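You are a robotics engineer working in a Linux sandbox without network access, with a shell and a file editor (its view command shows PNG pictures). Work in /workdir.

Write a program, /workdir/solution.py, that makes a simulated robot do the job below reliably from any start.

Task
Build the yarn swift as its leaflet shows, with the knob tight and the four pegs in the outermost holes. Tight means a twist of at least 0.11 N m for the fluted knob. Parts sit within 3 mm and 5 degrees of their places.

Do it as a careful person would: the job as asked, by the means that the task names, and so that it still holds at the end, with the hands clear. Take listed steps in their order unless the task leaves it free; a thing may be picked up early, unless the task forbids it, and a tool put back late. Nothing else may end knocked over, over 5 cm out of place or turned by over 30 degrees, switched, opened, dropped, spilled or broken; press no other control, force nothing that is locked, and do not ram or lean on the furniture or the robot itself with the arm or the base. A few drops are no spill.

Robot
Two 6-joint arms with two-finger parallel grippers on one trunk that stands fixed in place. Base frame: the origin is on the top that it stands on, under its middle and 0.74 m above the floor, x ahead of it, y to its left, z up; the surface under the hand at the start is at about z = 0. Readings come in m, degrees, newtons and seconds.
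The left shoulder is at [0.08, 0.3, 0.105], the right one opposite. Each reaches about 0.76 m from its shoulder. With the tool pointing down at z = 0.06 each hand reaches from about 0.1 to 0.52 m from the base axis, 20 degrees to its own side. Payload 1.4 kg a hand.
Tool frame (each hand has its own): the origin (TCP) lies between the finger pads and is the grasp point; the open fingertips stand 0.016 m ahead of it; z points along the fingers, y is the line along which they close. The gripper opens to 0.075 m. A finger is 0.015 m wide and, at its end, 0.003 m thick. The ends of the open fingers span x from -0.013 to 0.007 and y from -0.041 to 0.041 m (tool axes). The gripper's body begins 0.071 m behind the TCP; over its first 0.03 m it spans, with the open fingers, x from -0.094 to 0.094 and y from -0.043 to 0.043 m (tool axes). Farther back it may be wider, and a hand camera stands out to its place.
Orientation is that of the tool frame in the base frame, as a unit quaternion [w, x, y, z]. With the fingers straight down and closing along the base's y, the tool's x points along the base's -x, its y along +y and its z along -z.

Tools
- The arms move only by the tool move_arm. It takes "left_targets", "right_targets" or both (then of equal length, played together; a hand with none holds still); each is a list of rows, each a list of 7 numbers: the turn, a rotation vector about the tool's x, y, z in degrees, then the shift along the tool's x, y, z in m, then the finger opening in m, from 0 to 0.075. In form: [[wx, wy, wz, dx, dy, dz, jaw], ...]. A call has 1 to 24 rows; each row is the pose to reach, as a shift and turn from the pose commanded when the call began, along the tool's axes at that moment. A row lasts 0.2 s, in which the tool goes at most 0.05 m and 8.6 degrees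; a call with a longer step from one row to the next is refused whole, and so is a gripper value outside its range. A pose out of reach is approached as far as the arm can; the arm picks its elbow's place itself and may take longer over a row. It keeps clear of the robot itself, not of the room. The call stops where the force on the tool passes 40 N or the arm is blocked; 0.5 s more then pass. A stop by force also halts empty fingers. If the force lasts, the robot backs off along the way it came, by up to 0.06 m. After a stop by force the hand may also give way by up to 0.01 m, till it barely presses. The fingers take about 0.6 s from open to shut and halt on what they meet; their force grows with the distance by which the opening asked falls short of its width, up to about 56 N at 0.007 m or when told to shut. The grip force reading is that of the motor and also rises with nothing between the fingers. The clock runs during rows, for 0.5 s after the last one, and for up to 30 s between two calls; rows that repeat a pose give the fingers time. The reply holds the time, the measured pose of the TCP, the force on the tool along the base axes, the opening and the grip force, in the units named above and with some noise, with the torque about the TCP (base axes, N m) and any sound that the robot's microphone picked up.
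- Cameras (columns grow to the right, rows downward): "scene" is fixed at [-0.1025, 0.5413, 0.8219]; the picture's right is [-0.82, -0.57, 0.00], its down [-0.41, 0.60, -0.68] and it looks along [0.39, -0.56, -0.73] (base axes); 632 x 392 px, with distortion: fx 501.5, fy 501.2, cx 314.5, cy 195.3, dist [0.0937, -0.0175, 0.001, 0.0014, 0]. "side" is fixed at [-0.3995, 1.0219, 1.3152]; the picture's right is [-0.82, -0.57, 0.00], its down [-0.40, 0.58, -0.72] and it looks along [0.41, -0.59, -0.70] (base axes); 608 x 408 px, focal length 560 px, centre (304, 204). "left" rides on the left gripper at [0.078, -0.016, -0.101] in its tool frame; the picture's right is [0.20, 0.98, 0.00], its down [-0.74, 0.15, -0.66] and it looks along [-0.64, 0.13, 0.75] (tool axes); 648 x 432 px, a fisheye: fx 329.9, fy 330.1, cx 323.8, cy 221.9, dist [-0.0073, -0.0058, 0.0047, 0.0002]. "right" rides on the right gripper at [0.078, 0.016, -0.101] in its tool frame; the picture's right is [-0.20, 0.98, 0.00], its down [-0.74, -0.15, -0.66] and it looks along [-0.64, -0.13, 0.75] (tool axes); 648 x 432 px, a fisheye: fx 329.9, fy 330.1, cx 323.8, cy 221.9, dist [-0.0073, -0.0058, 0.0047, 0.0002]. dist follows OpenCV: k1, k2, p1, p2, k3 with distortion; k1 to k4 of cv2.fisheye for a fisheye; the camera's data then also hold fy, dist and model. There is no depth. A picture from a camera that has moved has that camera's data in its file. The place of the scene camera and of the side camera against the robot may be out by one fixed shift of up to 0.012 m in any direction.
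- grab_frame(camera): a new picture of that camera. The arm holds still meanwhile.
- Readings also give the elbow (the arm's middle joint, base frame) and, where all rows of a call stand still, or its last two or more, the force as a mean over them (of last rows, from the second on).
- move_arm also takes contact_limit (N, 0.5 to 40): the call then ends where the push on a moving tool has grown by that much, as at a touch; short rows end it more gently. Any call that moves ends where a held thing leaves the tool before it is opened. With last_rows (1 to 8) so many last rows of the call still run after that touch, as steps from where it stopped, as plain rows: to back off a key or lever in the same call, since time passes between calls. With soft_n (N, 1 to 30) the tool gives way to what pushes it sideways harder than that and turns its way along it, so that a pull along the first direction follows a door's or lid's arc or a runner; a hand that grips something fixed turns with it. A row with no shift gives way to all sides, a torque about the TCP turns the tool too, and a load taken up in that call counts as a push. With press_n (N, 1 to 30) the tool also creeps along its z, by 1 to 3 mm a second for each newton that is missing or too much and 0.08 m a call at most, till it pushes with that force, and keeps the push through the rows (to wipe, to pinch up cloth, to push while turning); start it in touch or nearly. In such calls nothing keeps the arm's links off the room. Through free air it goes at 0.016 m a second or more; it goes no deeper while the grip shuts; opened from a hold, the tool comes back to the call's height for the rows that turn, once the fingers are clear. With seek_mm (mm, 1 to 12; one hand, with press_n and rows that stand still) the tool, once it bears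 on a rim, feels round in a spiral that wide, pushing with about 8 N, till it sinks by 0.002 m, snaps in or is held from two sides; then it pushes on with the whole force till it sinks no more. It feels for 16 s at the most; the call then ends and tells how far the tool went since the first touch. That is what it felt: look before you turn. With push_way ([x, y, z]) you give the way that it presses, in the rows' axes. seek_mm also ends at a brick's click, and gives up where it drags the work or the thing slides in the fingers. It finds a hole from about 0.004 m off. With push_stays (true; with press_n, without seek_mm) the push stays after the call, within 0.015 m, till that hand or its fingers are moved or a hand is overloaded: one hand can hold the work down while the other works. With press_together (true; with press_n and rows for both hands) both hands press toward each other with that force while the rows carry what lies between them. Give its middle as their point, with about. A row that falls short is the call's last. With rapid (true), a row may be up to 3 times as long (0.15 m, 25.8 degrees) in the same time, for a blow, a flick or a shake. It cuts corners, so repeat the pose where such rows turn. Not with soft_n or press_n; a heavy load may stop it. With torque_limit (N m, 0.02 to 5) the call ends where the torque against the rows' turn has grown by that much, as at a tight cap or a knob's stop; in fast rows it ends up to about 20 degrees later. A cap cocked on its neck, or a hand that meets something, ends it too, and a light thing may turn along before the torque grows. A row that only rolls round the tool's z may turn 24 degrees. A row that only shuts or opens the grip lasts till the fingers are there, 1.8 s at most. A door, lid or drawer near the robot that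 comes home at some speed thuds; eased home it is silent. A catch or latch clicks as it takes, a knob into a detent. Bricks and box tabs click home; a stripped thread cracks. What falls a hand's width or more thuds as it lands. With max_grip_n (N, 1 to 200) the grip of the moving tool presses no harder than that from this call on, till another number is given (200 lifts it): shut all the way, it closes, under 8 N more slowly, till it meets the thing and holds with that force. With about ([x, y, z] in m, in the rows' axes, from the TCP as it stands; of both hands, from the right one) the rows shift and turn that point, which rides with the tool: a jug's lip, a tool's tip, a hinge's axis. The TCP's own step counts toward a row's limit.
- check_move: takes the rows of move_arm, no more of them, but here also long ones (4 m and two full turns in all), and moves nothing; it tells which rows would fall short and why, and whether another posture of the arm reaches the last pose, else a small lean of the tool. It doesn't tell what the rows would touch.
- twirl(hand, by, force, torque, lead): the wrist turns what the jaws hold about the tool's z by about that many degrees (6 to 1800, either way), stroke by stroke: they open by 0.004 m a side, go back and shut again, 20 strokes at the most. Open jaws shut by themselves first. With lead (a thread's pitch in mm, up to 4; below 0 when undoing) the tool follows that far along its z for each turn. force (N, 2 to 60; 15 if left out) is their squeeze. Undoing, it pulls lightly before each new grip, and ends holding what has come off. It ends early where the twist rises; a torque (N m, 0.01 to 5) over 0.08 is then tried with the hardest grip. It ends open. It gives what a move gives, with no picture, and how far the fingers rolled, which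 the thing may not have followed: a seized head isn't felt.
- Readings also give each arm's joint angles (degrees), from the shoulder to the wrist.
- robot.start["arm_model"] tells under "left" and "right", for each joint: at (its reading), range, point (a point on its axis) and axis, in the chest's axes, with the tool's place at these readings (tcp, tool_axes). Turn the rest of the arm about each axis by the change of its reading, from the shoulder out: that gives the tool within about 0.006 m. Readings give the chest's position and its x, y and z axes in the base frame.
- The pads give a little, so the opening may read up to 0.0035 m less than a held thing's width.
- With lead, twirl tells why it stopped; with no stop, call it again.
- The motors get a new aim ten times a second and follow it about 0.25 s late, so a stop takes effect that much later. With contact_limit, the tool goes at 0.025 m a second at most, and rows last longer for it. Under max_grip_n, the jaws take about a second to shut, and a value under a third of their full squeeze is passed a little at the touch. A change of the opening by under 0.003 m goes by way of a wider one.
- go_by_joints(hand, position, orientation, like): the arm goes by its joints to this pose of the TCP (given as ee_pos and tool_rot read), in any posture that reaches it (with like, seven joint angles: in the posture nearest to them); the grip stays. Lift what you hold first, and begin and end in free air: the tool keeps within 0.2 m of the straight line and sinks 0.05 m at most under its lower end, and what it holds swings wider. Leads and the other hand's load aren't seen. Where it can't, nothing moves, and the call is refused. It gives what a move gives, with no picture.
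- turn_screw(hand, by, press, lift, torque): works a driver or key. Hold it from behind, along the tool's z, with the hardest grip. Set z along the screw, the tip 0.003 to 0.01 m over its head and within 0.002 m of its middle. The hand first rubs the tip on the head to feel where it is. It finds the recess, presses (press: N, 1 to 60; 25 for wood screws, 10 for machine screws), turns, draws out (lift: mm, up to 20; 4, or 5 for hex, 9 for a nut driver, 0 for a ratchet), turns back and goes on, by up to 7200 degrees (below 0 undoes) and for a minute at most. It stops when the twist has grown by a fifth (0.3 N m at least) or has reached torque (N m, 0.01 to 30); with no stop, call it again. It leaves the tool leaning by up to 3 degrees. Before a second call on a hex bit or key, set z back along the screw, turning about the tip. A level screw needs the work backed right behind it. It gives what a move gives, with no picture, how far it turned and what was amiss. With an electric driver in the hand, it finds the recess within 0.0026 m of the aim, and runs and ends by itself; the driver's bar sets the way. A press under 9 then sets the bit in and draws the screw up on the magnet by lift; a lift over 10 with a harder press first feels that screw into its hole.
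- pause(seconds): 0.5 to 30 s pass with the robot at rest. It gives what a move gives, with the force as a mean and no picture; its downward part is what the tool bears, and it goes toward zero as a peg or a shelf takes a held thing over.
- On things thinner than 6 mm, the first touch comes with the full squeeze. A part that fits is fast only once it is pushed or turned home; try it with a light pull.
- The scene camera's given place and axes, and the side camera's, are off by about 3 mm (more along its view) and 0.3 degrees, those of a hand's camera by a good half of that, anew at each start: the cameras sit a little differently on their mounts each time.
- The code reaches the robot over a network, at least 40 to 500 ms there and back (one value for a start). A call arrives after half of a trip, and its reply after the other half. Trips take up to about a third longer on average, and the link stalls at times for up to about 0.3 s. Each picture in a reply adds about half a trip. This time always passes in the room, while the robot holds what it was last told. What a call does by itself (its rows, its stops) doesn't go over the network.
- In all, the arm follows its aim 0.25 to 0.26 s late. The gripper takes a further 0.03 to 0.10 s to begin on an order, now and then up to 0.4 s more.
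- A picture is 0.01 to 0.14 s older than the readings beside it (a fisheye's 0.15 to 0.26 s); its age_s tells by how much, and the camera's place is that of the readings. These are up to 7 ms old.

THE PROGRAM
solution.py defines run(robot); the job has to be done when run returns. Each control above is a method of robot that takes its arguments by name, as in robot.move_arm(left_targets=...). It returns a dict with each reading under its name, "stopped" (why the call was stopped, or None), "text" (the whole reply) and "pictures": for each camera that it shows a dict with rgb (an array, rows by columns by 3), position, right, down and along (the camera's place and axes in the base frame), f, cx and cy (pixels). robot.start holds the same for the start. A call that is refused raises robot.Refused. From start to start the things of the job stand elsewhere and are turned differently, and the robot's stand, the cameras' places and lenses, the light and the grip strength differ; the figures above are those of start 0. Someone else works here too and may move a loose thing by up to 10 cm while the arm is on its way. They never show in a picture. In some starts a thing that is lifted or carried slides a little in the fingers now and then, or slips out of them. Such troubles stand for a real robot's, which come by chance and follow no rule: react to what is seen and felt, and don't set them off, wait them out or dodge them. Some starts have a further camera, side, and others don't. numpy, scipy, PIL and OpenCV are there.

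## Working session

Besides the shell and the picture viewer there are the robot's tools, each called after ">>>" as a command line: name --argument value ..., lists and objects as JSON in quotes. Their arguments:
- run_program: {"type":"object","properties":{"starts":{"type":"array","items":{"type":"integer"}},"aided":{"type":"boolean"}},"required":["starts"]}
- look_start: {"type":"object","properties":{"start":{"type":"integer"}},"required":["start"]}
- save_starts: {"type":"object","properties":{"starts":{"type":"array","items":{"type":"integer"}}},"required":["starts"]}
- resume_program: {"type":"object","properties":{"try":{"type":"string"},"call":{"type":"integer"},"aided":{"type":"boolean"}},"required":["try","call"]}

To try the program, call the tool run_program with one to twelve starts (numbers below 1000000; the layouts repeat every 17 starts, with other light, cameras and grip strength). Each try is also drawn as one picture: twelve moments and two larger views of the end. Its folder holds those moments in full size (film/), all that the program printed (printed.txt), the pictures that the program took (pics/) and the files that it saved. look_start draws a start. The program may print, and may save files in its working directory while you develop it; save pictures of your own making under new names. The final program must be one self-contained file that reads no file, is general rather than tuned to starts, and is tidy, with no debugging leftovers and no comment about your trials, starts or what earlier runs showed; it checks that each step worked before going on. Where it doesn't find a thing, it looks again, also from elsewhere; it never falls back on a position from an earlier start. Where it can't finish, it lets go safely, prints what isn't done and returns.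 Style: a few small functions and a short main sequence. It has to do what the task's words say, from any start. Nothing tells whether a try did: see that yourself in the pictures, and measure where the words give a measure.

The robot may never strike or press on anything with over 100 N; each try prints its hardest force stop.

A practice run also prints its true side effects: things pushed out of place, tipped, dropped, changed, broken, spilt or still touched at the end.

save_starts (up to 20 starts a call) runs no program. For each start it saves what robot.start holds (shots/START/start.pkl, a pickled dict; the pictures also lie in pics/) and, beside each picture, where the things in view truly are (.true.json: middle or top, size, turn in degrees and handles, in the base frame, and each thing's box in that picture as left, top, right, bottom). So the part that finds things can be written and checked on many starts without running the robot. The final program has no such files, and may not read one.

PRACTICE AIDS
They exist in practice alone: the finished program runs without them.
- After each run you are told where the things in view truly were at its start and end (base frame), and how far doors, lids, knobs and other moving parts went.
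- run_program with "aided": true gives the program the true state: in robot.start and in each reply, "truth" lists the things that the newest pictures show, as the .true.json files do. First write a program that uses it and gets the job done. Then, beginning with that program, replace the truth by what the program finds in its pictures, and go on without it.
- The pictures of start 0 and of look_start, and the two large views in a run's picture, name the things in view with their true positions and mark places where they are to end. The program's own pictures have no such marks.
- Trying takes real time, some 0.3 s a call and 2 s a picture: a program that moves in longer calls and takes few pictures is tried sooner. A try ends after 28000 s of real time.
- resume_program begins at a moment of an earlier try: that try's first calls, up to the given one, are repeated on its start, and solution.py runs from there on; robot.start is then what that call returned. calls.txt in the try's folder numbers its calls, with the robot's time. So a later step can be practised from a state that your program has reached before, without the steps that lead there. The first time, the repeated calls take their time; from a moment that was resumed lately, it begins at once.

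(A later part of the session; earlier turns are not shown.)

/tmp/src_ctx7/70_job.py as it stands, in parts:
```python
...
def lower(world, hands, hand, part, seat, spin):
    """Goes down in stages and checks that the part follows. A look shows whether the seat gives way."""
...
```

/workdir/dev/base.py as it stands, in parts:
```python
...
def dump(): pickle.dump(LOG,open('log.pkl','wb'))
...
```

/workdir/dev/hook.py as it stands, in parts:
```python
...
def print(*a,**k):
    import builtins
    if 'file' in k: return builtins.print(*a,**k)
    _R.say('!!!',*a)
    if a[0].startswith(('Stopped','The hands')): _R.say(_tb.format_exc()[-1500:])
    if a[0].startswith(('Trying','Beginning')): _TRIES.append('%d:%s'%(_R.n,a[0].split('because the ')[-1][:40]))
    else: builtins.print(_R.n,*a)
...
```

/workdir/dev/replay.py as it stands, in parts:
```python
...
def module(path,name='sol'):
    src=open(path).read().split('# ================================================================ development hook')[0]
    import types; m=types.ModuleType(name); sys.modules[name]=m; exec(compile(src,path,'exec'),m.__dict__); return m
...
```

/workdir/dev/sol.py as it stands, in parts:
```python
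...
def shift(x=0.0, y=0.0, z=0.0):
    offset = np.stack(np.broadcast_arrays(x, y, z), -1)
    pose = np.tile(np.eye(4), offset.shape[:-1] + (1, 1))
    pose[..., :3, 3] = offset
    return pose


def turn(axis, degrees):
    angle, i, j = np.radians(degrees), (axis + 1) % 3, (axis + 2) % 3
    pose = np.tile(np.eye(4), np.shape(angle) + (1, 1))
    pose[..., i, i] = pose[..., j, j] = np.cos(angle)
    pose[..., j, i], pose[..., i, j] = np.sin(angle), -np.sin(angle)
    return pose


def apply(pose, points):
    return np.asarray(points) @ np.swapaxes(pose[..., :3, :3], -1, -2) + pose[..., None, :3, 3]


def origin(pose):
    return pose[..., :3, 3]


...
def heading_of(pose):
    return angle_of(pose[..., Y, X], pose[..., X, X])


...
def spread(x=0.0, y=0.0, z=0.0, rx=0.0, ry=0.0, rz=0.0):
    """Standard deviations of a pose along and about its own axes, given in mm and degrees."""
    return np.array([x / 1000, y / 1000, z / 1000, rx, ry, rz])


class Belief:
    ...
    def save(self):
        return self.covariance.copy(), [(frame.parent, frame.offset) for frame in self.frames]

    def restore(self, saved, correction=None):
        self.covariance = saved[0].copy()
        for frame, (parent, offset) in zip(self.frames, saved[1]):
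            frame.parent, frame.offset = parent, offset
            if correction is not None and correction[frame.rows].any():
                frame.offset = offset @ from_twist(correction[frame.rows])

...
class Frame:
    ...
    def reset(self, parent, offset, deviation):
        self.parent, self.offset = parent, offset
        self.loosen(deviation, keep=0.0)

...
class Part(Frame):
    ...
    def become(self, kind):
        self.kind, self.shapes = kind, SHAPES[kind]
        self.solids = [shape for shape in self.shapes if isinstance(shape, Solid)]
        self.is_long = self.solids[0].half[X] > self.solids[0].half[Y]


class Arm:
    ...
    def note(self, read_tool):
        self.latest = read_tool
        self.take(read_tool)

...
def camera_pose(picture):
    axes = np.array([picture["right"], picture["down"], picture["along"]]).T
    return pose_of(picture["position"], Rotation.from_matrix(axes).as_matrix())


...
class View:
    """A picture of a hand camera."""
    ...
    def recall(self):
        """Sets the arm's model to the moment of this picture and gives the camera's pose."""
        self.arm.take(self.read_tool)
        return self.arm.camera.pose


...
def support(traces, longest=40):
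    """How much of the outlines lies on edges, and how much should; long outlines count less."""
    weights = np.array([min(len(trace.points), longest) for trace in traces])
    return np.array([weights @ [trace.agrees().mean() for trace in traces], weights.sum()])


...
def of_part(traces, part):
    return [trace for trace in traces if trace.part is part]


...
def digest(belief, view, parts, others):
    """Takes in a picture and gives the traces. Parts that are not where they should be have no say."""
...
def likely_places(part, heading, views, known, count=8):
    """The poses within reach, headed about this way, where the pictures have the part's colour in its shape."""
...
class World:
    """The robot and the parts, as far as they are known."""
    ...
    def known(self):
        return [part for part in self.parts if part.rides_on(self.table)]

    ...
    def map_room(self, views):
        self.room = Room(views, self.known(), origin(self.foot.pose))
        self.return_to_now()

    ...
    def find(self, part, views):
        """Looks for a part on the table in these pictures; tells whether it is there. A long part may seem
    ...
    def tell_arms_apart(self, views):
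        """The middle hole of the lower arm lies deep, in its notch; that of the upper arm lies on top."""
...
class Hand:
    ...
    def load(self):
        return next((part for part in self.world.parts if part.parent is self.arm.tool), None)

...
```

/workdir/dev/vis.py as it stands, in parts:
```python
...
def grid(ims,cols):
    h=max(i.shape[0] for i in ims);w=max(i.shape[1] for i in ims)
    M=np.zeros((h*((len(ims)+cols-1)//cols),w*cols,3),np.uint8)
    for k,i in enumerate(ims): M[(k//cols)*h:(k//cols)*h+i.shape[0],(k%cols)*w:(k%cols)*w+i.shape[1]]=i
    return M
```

View /workdir/runs/048_start2018/film.png

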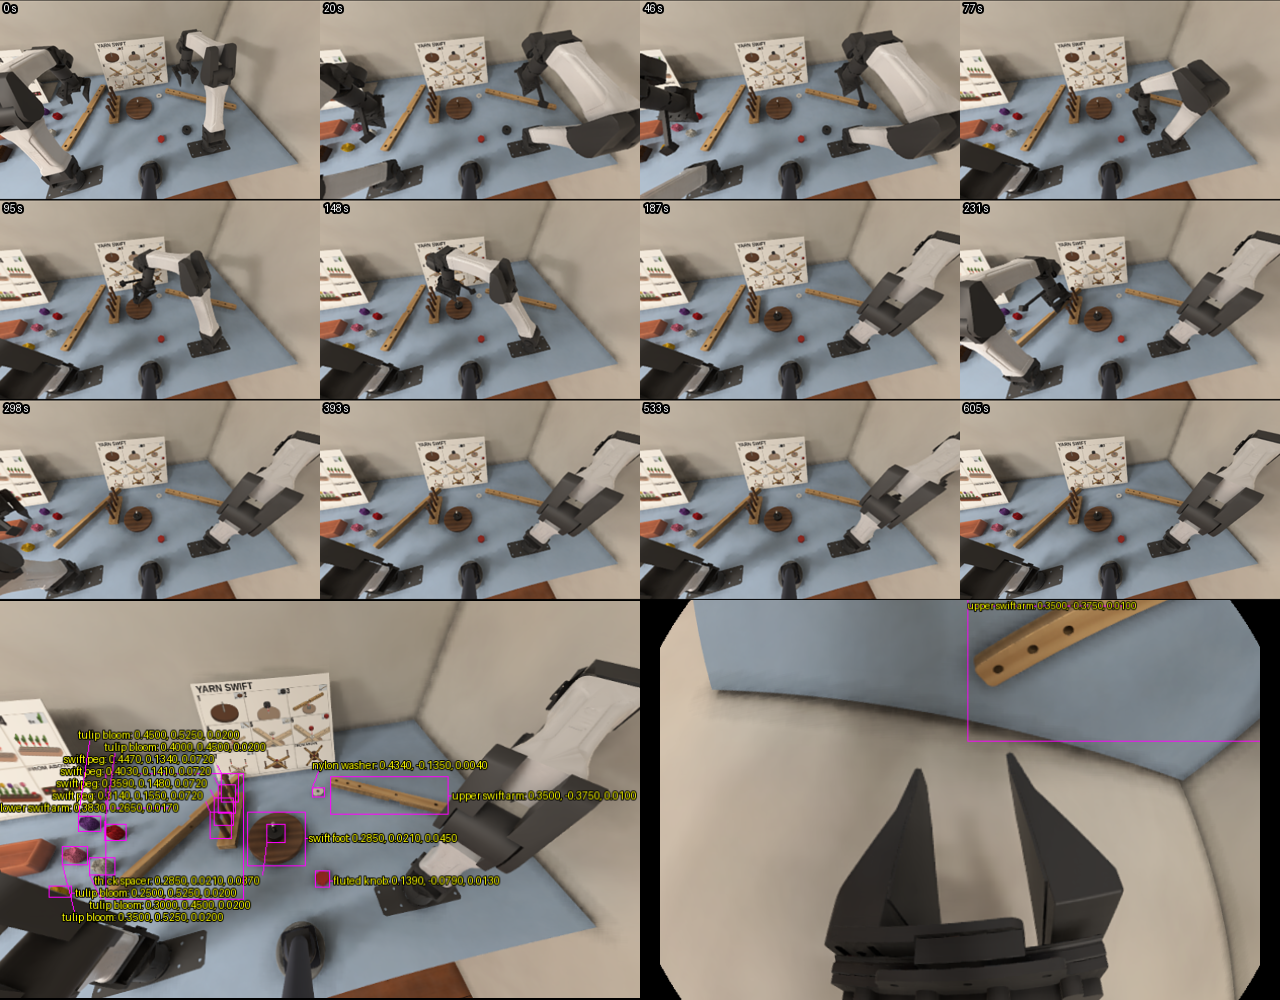

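```bash
cd /workdir/dev; cat t_clean.py; cat t_lean2.py; ls ../runs/048_start2018/pics | grep png | tr '\n' ' '; tail -45 ../runs/048_start2018/calls.txt | tr '\n' ';'; cat ../runs/048_start2018/pics/$(ls ../runs/048_start2018/pics | grep json | tail -1)
```

```text
from replay import *
import json
m=module('sol.py'); run=glob.glob('/workdir/runs/'+sys.argv[1]+'*')[0]; ims=[]
fs=sorted(f for f in glob.glob(run+'/pics/*.png') if not os.path.basename(f).startswith('000'))
calls=[l.split() for l in open(run+'/calls.txt') if 'grab' in l]
lo,hi=eval(sys.argv[2]); step=int(sys.argv[3]) if len(sys.argv)>3 else 1
sel=[(c,f) for c,f in zip(calls,fs) if lo<=int(c[0])<=hi]
for i,(c,f) in enumerate(sel):
    j=json.load(open(f[:-3]+'json')); side=1 if 'left' in f else -1
    ax=np.array([[0.2*side,0.98,0],[-0.74,0.15*side,-0.66],[-0.64,0.13*side,0.75]])
    mount=m.camera_pose(dict(position=[0.078,-0.016*side,-0.101],right=ax[0],down=ax[1],along=ax[2]))
    tool=m.camera_pose(j)@m.inv(mount)
    class A: stand=m.shift(0.06,0.3*side,0.105)
    print(c[0],c[1],os.path.basename(f),np.round(1000*m.origin(tool)),np.round(m.posture_of(A,tool),2),np.round(m.joints_for(m.inv(A.stand)@tool)))
    if i%step==0:
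        im=np.array(Image.open(f).convert('RGB')); cv2.putText(im,c[0],(5,20),0,0.7,(255,0,255),2); ims.append(cv2.resize(im,None,fx=0.66,fy=0.66))
save('/tmp/s.png',grid(ims[:12],3))
from replay import *
import time
m=module('sol.py'); run='/workdir/runs/040_start104'
W,H=pickle.load(open(run+'/state_131.pkl','rb')); R=Robot(run)
for p in W.parts: p.become(p.kind)
arms={a.name:a for a in W.arms}; k=0; views=[]; tone={h.arm.name:h.view.table for h in H}; rgbs=[]
for n,(name,kw,r) in enumerate(R.log,1):
    if name=='move_arm':
        if n>131:
            a=[x for x in arms if x+'_targets' in kw][0]; arms[a].note(arms[a].read_tool(r)); jaw=r[a+'_gripper_width']
    else:
        if n>131 and n<154:
            c=list(r['pictures'])[0]; pic=dict(r['pictures'][c]); pic['rgb']=np.array(Image.open(R.pics[k]).convert('RGB'))
            v=m.View(arms[c],pic,jaw,tone[c]); m.digest(W.belief,v,W.known(),W.known()); views.append(v); rgbs.append(pic['rgb'])
        k+=1
part=W.upper; true=np.array([0.375,-0.208,0.049]); saved=W.belief.save()

tp=m.World.try_place; out=[]
def tp2(W,p,pose,V):
    r=tp(W,p,pose,V); out.append((r,m.apply(p.pose,[[0,0,0.01]])[0]-true)); return r
m.World.try_place=tp2
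for sel in eval(sys.argv[1]):
    V=[views[i] for i in sel]; W.belief.restore(saved); t=time.time(); out[:]=[]
    r=W.find(part,V); print(sel,r,np.round(1000*(m.apply(part.pose,[[0,0,0.01]])[0]-true)),'%.1fs'%(time.time()-t),' '.join('%.2f(%d)'%(a,1000*m.norm(b)) for a,b in sorted(out,key=lambda o:-o[0])[:6]))
000_left.png 000_right.png 000_scene.png 000_side.png 005_left.png 007_left.png 010_left.png 012_left.png 015_left.png 017_left.png 021_right.png 023_right.png 026_right.png 028_right.png 031_right.png 033_right.png 039_right.png 042_right.png 048_right.png 051_right.png 057_right.png 061_right.png 063_right.png 065_right.png 068_right.png 070_right.png 072_right.png 077_right.png 080_right.png 082_right.png 094_right.png 101_right.png 105_left.png 107_left.png 113_left.png 117_left.png 120_left.png 123_left.png 126_left.png 129_left.png 132_left.png 135_left.png 138_left.png 142_right.png 145_right.png 148_right.png 151_right.png 154_right.png 157_right.png 80 178.3 s move_arm;81 180.2 s move_arm;82 180.5 s grab_frame;83 186.9 s move_arm;84 190.5 s move_arm;85 190.8 s grab_frame;86 192.7 s move_arm;87 193.0 s grab_frame;88 194.9 s move_arm;89 196.5 s move_arm;90 198.5 s move_arm;91 200.1 s move_arm;92 200.3 s grab_frame;93 204.6 s move_arm;94 206.5 s move_arm;95 208.7 s move_arm;96 208.9 s grab_frame;97 216.4 s move_arm;98 216.7 s grab_frame;99 231.0 s move_arm;100 231.3 s grab_frame;101 250.0 s move_arm;102 250.3 s grab_frame;103 273.2 s move_arm;104 273.5 s grab_frame;105 298.3 s move_arm;106 298.6 s grab_frame;107 330.8 s move_arm;108 331.1 s grab_frame;109 362.8 s move_arm;110 363.1 s grab_frame;111 393.4 s move_arm;112 398.6 s move_arm;113 398.9 s grab_frame;114 432.4 s move_arm;115 432.7 s grab_frame;116 465.2 s move_arm;117 465.5 s grab_frame;118 498.8 s move_arm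;119 499.1 s grab_frame;120 533.4 s move_arm;121 533.7 s grab_frame;122 569.0 s move_arm;123 569.3 s grab_frame;124 604.5 s move_arm;{"position": [0.0814, -0.1537, 0.2661], "right": [-0.8399, 0.5303, 0.1155], "down": [0.3251, 0.3209, 0.8896], "along": [0.4347, 0.7847, -0.442], "f": 329.9, "cx": 323.8, "cy": 221.9, "fy": 330.1, "dist": [-0.0073, -0.0058, 0.0047, 0.0002], "model": "fisheye", "age_s": 0.229}
```

>>> save_starts --starts '[2018]'

```text
shots/2018: start.pkl, pics/000_scene.true.json, pics/000_right.true.json, pics/000_left.true.json, pics/000_side.true.json
```

```bash
cd /workdir/dev; export OMP_NUM_THREADS=1 OPENBLAS_NUM_THREADS=1; cat > t_side.py <<'E'
from replay import *
import json,time
m=module('sol.py'); run='/workdir/runs/048_start2018'
st=pickle.load(open('/workdir/shots/2018/start.pkl','rb')); W=m.World(st); arms={a.name:a for a in W.arms}; tone={}
fs=sorted(f for f in glob.glob(run+'/pics/*.png') if not os.path.basename(f).startswith('000'))
def view(f,jaw):
    pic=json.load(open(f[:-3]+'json')); pic['rgb']=np.array(Image.open(f).convert('RGB')); a=arms['left' if 'left' in f else 'right']
    a.note(m.camera_pose(pic)@m.inv(a.mount)); v=m.View(a,pic,jaw,tone.get(a.name)); tone[a.name]=v.table; return v
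V=[view(f,0.0) for f in fs[:12]]
for p in W.parts[:7]: print(p.kind,W.find(p,V),m.origin(p.pose))
W.tell_arms_apart(V); W.map_room(V)
W.foot.reset(W.table,m.shift(0.285,0.021)@m.turn(2,m.heading_of(W.foot.pose)),m.spread(2,2,0.2,0.1,0.1,3)); W.spacer.reset(W.foot,m.shift(z=0.026),m.spread(0.3,0.3,0.3))
W.lower.reset(None,W.lower.pose,m.spread())
F=[f for f in fs if int(os.path.basename(f)[:3])>=117]; V=[]
for f in F:
    v=view(f,0.06); m.digest(W.belief,v,W.known(),W.known()); V.append(v)
pickle.dump((W,V,F),open('/tmp/side.pkl','wb'))
ims=[cv2.resize(np.array(Image.open(f).convert('RGB')),None,fx=0.8,fy=0.8) for f in F[:6]]; save('/tmp/s.png',grid(ims,3))
E
time python t_side.py; sed -n '/^class Part/,/^class Arm/p' src/20_filter*.py; sed -n '/^def bar_shapes/,/^def /p;/BAR_WIDTH/p' src/10_geometry*.py
```

```text
foot True [ 0.3618  0.0095 -0.    ]
lower arm True [ 0.4066  0.3053 -0.    ]
upper arm True [ 0.3485 -0.3753 -0.    ]
block True [0.3873 0.1505 0.    ]
spacer True [ 0.1564 -0.2224 -0.    ]
washer True [ 0.4349 -0.1349  0.    ]
knob True [ 0.1384 -0.0777 -0.0001]
class Part(Frame):
    """A part of the kit. It has no parent as long as its place is not known."""

    def __init__(self, belief, kind):
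        super().__init__(belief, None)
        self.become(kind)

    def become(self, kind):
        self.kind, self.shapes = kind, SHAPES[kind]
        self.solids = [shape for shape in self.shapes if isinstance(shape, Solid)]
        self.is_long = self.solids[0].half[X] > self.solids[0].half[Y]


class Arm:
        seen &= abs(sight_lines_at(self.notch)[:, X]) < BAR_WIDTH / 2
def bar_shapes(notch):
    holes = [Hole("light wood", 0.0052, x, 0.02) for x in BAR_HOLES]
    return [Solid("light wood", 0.44, BAR_WIDTH, 0, 0.02, 0.008, 0.0015),
    return [Solid("light wood", 0.44, BAR_WIDTH, 0, 0.02, 0.008, 0.0015),
            Hole("light wood", 0.0052, 0, 0.02 - notch, notch=notch)] + holes


BAR_WIDTH, BAR_HOLES = 0.0337, (0.2, -0.2, 0.16, -0.16, 0.12, -0.12)
BAR_WIDTH, BAR_HOLES = 0.0337, (0.2, -0.2, 0.16, -0.16, 0.12, -0.12)
BLOCK_HOLES = (-0.0675, -0.0225, 0.0225, 0.0675)
BOLT_TOP = 0.09
SHAPES = {
    "foot": [drum("dark wood", 0.08, 0, 0.026, 0.008), drum(None, 0.005, 0.026, BOLT_TOP)],
    "lower arm": bar_shapes(0.01),
    "upper arm": bar_shapes(0.0),
    "block": [Solid("light wood", 0.19, 0.05, 0, 0.024, 0.004, 0.002)],
    "spacer": [drum("black", 0.0238, 0, 0.022, 0.0005)],
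    "washer": [drum("white", 0.0186, 0, 0.008, 0.001), Hole("white", 0.0055, 0, 0.0075, 0.007)],
    "knob": [drum("red", 0.018, 0.007, 0.026, 0.002, lobes=0.004), drum("red", 0.0097, 0, 0.007)],
    "peg": [turned("dark wood", (7.95, 15), (6.8, 107)), turned("dark wood", (4.2, 0), (4.85, 1.5), (4.85, 15)),
            turned("dark wood", (6.8, 107), (10.4, 113.3), (10.4, 118.3), (6.1, 125))],
}
real	0m21.868s
user	0m21.368s
sys	0m0.401s
```

View /tmp/s.png

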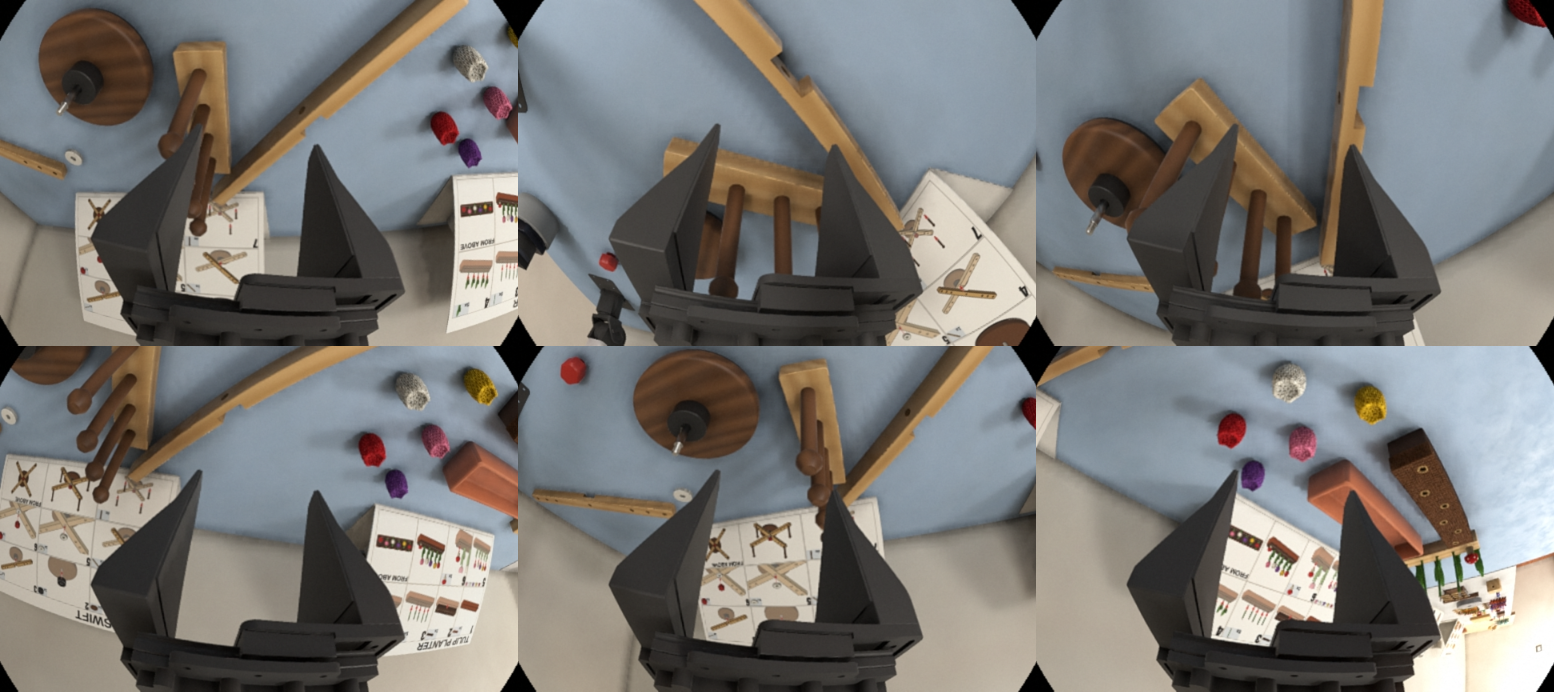

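```bash
cd /workdir/dev; sed -n '/^LINKS/,/^def link_poses/p' src/10_geometry*.py; sed -n '/^# -.*shape/,$p' src/10_geometry*.py | head -170; cat exp_near3.py | head -30
```

```text
LINKS = [(np.eye(4), Z), (shift(0.02), Y), (shift(z=0.264) @ turn(Y, -90), Y),
         (shift(0.245, 0, 0.06) @ turn(Y, -90), Y), (shift(z=-0.074), X), (DOWN, Z)]
FLANGE = shift(0.044, 0, 0.1662)
JOINT_LOW = np.array([-148, -88, 28, -88, -88, -118])
JOINT_HIGH = np.array([148, 118, 175, 88, 88, 118])


def link_poses(joints):
# ---------------------------------------------------------------- shapes of the parts

def ring(radius, count, height=0.0):
    angle = (np.arange(count) + 0.5) * 2 * np.pi / count
    return np.stack([radius * np.cos(angle), radius * np.sin(angle), np.full(count, height)], 1)


def densify(polygon, step=0.001):
    closed = np.vstack([polygon, polygon[:1]])
    along = np.r_[0, np.cumsum(norm(np.diff(closed, axis=0), axis=1))]
    stops = np.arange(0, along[-1], step)
    return np.stack([np.interp(stops, along, closed[:, k]) for k in range(3)], 1)


class Solid:
    """A box with rounded upright corners and rounded edges: a bar, a drum or a ball."""

    def __init__(self, colour, length, width, bottom, top, corner, edge=0.0, lobes=None):
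        self.colour, self.corner, self.edge = colour, corner, edge
        self.middle = np.array([0, 0, (bottom + top) / 2])
        self.half = np.array([length, width, top - bottom]) / 2
        self.core = self.half - [corner, corner, edge]
        level = ring(1, 96)
        plan = np.sign(level) * self.core + (corner - edge) * level
        if lobes is not None:
            centres = ring(corner - lobes, 6)
            plan = centres[np.argmax(level @ centres.T, 1)] + (lobes - edge) * level
        rise = np.radians(np.r_[-90:0:15, -1, 1, 15:91:15])[:, None, None]
        height = (np.sign(rise) * self.core[Z] + edge * np.sin(rise)) * [0, 0, 1]
        self.vertices = (self.middle + plan + edge * np.cos(rise) * level + height).reshape(-1, 3)

    def distance(self, points):
        x, y, z = np.moveaxis(abs(points - self.middle) - self.core, -1, 0)
        flat = np.hypot(np.maximum(x, 0), np.maximum(y, 0)) + np.minimum(np.maximum(x, y), 0)
        flat -= self.corner - self.edge
        inside = np.minimum(np.maximum(flat, z), 0)
        return np.hypot(np.maximum(flat, 0), np.maximum(z, 0)) + inside - self.edge

    def depth(self, eye, rays):
        """How far the rays go till they meet this solid; infinite where they miss it."""
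        along = rays @ (self.middle - eye)
        near = np.flatnonzero(norm(eye + along[:, None] * rays - self.middle, axis=1) < norm(self.half))
        depth, gone = np.full(len(rays), np.inf), np.maximum(along[near] - norm(self.half), 0)
        for _ in range(12 if len(near) else 0):
            gap = self.distance(eye + gone[:, None] * rays[near])
            gone = gone + gap
            depth[near] = np.where(gap < 0.001, gone, np.inf)
        return depth

    def outline(self, eye):
        ahead = self.middle + np.clip(eye - self.middle, -self.half, self.half) - eye + 1e-9
        right = np.cross(ahead, [0.48, 0.6, 0.64])
        seen = (self.vertices - eye) @ np.array([right, np.cross(ahead, right) / norm(ahead), ahead]).T
        hull = cv2.convexHull(np.float32(1000 * seen[:, :2] / seen[:, 2:]), returnPoints=False)
        return densify(self.vertices[hull[:, 0]])


class Hole:
    """The rim of a hole in a top face or in the floor of a notch; with a depth, what is seen through the hole."""

    def __init__(self, colour, radius, x, height, depth=0.0, notch=0.0):
        self.colour, self.radius, self.depth, self.notch = colour, radius, depth, notch
        self.middle, self.rim = np.array([x, 0, height]), ring(radius, 64)

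    def outline(self, eye):
        def sight_lines_at(height):
            return eye + (points - eye) * ((height - eye[Z]) / (points[:, Z] - eye[Z]))[:, None]

        eye = eye - self.middle
        wall_seen = self.rim @ eye < self.radius ** 2
        points = self.rim - np.outer(wall_seen, [0, 0, self.depth])
        seen = norm(sight_lines_at(np.where(wall_seen, 0, -self.depth))[:, :2], axis=1) < 1.001 * self.radius
        seen &= abs(sight_lines_at(self.notch)[:, X]) < BAR_WIDTH / 2
        return self.middle + points[seen & (eye[Z] > 0.37 * norm(eye))]


def drum(colour, radius, bottom, top, edge=0.0, lobes=None):
    return Solid(colour, 2 * radius, 2 * radius, bottom, top, radius, edge, lobes)


def turned(colour, *profile):
    """A convex piece from the lathe, given by pairs of radius and height in mm."""
    radii, heights = np.array(profile).T / 1000
    solid = drum(colour, radii.max(), heights.min(), heights.max(), np.ptp(radii))
    solid.vertices = np.vstack([ring(radius, 96, height) for radius, height in zip(radii, heights)])
    return solid


def bar_shapes(notch):
    holes = [Hole("light wood", 0.0052, x, 0.02) for x in BAR_HOLES]
    return [Solid("light wood", 0.44, BAR_WIDTH, 0, 0.02, 0.008, 0.0015),
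            Hole("light wood", 0.0052, 0, 0.02 - notch, notch=notch)] + holes


BAR_WIDTH, BAR_HOLES = 0.0337, (0.2, -0.2, 0.16, -0.16, 0.12, -0.12)
BLOCK_HOLES = (-0.0675, -0.0225, 0.0225, 0.0675)
BOLT_TOP = 0.09
SHAPES = {
    "foot": [drum("dark wood", 0.08, 0, 0.026, 0.008), drum(None, 0.005, 0.026, BOLT_TOP)],
    "lower arm": bar_shapes(0.01),
    "upper arm": bar_shapes(0.0),
    "block": [Solid("light wood", 0.19, 0.05, 0, 0.024, 0.004, 0.002)],
    "spacer": [drum("black", 0.0238, 0, 0.022, 0.0005)],
    "washer": [drum("white", 0.0186, 0, 0.008, 0.001), Hole("white", 0.0055, 0, 0.0075, 0.007)],
    "knob": [drum("red", 0.018, 0.007, 0.026, 0.002, lobes=0.004), drum("red", 0.0097, 0, 0.007)],
    "peg": [turned("dark wood", (7.95, 15), (6.8, 107)), turned("dark wood", (4.2, 0), (4.85, 1.5), (4.85, 15)),
            turned("dark wood", (6.8, 107), (10.4, 113.3), (10.4, 118.3), (6.1, 125))],
}

def _experiment(W,H):
    import pickle
    h=H[0]; arm=h.arm; robot=h.robot.robot; out=[]; rng=np.random.default_rng(1)
    here=arm.stand@link_poses(h.command)[-1]
    while len(out)<900:
        p=rng.uniform([-40,0.09,0.015,-120,-20,-20],[20,0.17,0.13,120,35,20]); jaw=rng.uniform(0.03,0.075)
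        T=tool_at(arm,p); far=tool_at(arm,p+[0,0.07,0.01,0,0,0])
        J=joints_for(inv(arm.stand)@np.array([T,far]))
        if np.isnan(J).any() or (J<JOINT_LOW+2).any() or (J>JOINT_HIGH-2).any(): continue
        f=FINGER_BALLS+[0,jaw/2,0,0]; B=moved(T,np.vstack([f,f*[1,-1,1,1],HAND_BALLS,[*origin(arm.mount),0.028]]))
        g=min((s.distance(B[:,:3]-[*origin(arm.stand)[:2],0])-B[:,3]).min() for s in ARM_BASE)
        if not 0<g<0.03: continue
        rows=[[*np.roll(to_twist(inv(here)@t),3).tolist(),jaw] for t in (far,T)]
        try: text=robot.check_move(left_targets=rows)['text']
        except robot.Refused as e: text='REFUSED '+str(e)
        out.append((p,g,T,jaw,text))
    pickle.dump(out,open('near.pkl','wb')); print(str(len(out)))
```

```bash
cd /workdir/dev; export OMP_NUM_THREADS=1 OPENBLAS_NUM_THREADS=1; cat > t_side2.py <<'E'
from replay import *
import time
m=module('sol.py'); W,V,F=pickle.load(open('/tmp/side.pkl','rb'))
for p in W.parts: p.become(p.kind)
part=W.lower; saved=W.belief.save(); SIDE=m.shift(0,-0.01,m.BAR_WIDTH/2)@m.turn(0,-90)
for sel in ([0],[1],[0,1],[0,1,2],[0,1,2,3],[0,1,2,3,4,5]):
    views=[V[i] for i in sel]; W.belief.restore(saved); places=m.likely_places(part,-40,views,W.known()); out=[]
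    for pl in places[:2]:
        for name,pose in (('flat',pl),('s0',pl@SIDE),('s180',pl@m.turn(2,180)@SIDE)):
            W.belief.restore(saved); part.reset(W.table,pose,W.LYING); counts=np.zeros(2)
            ranges=np.array([m.norm(m.origin(v.recall())-m.origin(pose)) for v in views])
            for k in np.argsort(ranges):
                T=m.digest(W.belief,views[k],[part],W.known()); counts+=(ranges.min()/ranges[k])**2*m.support(m.of_part(T,part))
            c=m.apply(part.pose,[[0,0,0.01]])[0]; out.append('%s %.2f/%d (%d %d %d) n%s'%(name,counts[0]/(counts[1]+5),counts[1],*np.round(1000*(c-[0.383,0.265,0.017])),np.round(part.pose[:3,2],1)))
    print(sel,*out,sep='\n    ')
E
time python t_side2.py; sed -n '/^def likeness/,/^class View/p;/^def support/,/^def share/p' src/30_vision*.py; sed -n '/^class Frame/,/^class Part/p' src/20_filter*.py; grep -n "def laid_flat" -A4 src/10*.py;  grep -n "def heading_of" -A4 src/10*.py
```

```text
[0]
    flat 0.08/110 (9 3 -7) n[0. 0. 1.]
    s0 0.83/40 (11 2 -8) n[ 0.7  0.7 -0. ]
    s180 0.46/76 (8 4 -9) n[-0.7 -0.7  0. ]
    flat 0.22/90 (93 -69 -7) n[0. 0. 1.]
    s0 0.73/40 (87 -64 -15) n[ 0.6  0.8 -0. ]
    s180 0.53/74 (98 -73 -14) n[-0.6 -0.8 -0. ]
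[1]
    flat 0.07/123 (101 -77 -7) n[0. 0. 1.]
    s0 0.55/40 (98 -75 17) n[0.6 0.8 0. ]
    s180 0.56/40 (99 -75 17) n[-0.6 -0.8 -0. ]
[0, 1]
    flat 0.23/107 (9 -1 -7) n[0. 0. 1.]
    s0 0.76/56 (5 2 -2) n[0.7 0.7 0. ]
    s180 0.61/69 (6 2 -2) n[-0.7 -0.7 -0. ]
    flat 0.21/120 (-71 75 -7) n[0. 0. 1.]
    s0 0.40/59 (-71 75 11) n[0.7 0.7 0. ]
    s180 0.33/73 (-71 75 11) n[-0.7 -0.7 -0. ]
[0, 1, 2]
    flat 0.32/155 (7 14 -7) n[-0.  0.  1.]
    s0 0.70/92 (5 3 -1) n[ 0.7  0.7 -0. ]
    s180 0.60/102 (5 2 -1) n[-0.7 -0.7 -0. ]
    flat 0.22/187 (-71 75 -7) n[0. 0. 1.]
    s0 0.63/97 (-78 81 -2) n[ 0.7  0.7 -0. ]
    s180 0.45/112 (-57 62 11) n[-0.7 -0.7  0. ]
[0, 1, 2, 3]
    flat 0.29/193 (7 14 -7) n[-0.  0.  1.]
    s0 0.73/108 (5 3 -1) n[ 0.7  0.7 -0. ]
    s180 0.64/117 (4 4 -1) n[-0.7 -0.7  0. ]
    flat 0.23/229 (-71 75 -7) n[0. 0. 1.]
    s0 0.66/116 (-78 81 -2) n[ 0.7  0.7 -0. ]
    s180 0.43/135 (-57 62 11) n[-0.7 -0.7  0. ]
[0, 1, 2, 3, 4, 5]
    flat 0.30/232 (5 13 -7) n[ 0. -0.  1.]
    s0 0.75/130 (5 2 -1) n[ 0.7  0.7 -0. ]
    s180 0.64/145 (5 2 -2) n[-0.7 -0.7 -0. ]
    flat 0.30/104 (-35 551 -7) n[0. 0. 1.]
    s0 0.44/68 (-35 549 -2) n[ 1. -0.  0.]
    s180 0.38/73 (-35 551 0) n[-1.  0.  0.]
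def likeness(colour, tones):
    """How well pixels fit a colour. Tones are red - green, green - blue and green, as logarithms
    and with those of the table taken off."""
    red, yellow, light = np.moveaxis(tones, -1, 0)
    warm = red + yellow
    if colour == "table":
        return ramp(abs(warm), 0.14, 0.07) * ramp(light, -1.0, -0.7)
    if colour == "black":
        return ramp(light, -0.5, -0.8) * ramp(warm, 0.55, 0.4)
    if colour == "white":
        return (ramp(light, -1.3, -0.9) + ramp(light, -0.35, 0)) / 2 * ramp(warm, 0.06, 0.14) * ramp(warm, 0.55, 0.4)
    if colour == "red":
        return ramp(red - yellow, 0.3, 0.6)
    wood = ramp(warm, 0.3, 0.5) * ramp(red - yellow, 0.5, 0.3)
    return wood * (ramp(light, -1.3, -0.8) if colour == "light wood" else ramp(light, -0.1, -0.45))


class View:
def support(traces, longest=40):
    """How much of the outlines lies on edges, and how much should; long outlines count less."""
    weights = np.array([min(len(trace.points), longest) for trace in traces])
    return np.array([weights @ [trace.agrees().mean() for trace in traces], weights.sum()])


def share(traces):
class Frame:
    """A pose in the tree: that of its parent, then a given step, then an uncertain offset."""

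    def __init__(self, belief, parent, given=np.eye(4), deviation=spread()):
        self.belief, self.given = belief, given
        self.rows = slice(6 * len(belief.frames), 6 * len(belief.frames) + 6)
        belief.frames.append(self)
        self.reset(parent, np.eye(4), deviation)

    @property
    def pose(self):
        step = self.given @ self.offset
        return self.parent.pose @ step if self.parent else step

    def jacobian(self):
        matrix = self.parent.jacobian() if self.parent else np.zeros((6, Belief.SIZE))
        matrix[:, self.rows] = adjoint(self.pose)
        return matrix

    def rides_on(self, other):
        return self is other or (self.parent is not None and self.parent.rides_on(other))

    def reset(self, parent, offset, deviation):
        self.parent, self.offset = parent, offset
        self.loosen(deviation, keep=0.0)

    def loosen(self, deviation, keep=1.0):
        covariance = self.belief.covariance
        covariance[self.rows] *= keep
        covariance[:, self.rows] *= keep
        covariance[self.rows, self.rows] += np.diag(deviation ** 2)

    def jostle(self, deviation):
        """Like loosen, but along and about the axes of the parent."""
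        change = inv(adjoint(self.offset)) * deviation
        self.belief.covariance[self.rows, self.rows] += change @ change.T

    def attach(self, parent):
        """Changes the parent and keeps the pose and all that is known about it."""
        change = np.eye(Belief.SIZE)
        change[self.rows] = inv(adjoint(self.pose)) @ (self.jacobian() - parent.jacobian())
        self.belief.covariance = change @ self.belief.covariance @ change.T
        self.offset, self.parent = inv(parent.pose) @ self.pose, parent


class Part(Frame):
81:def laid_flat(pose):
82-    return shift(*origin(pose)[:2]) @ turn(Z, heading_of(pose))
83-
84-
85-def wrap(degrees):
77:def heading_of(pose):
78-    return angle_of(pose[..., Y, X], pose[..., X, X])
79-
80-
81-def laid_flat(pose):
real	0m15.701s
user	0m15.454s
sys	0m0.264s
```

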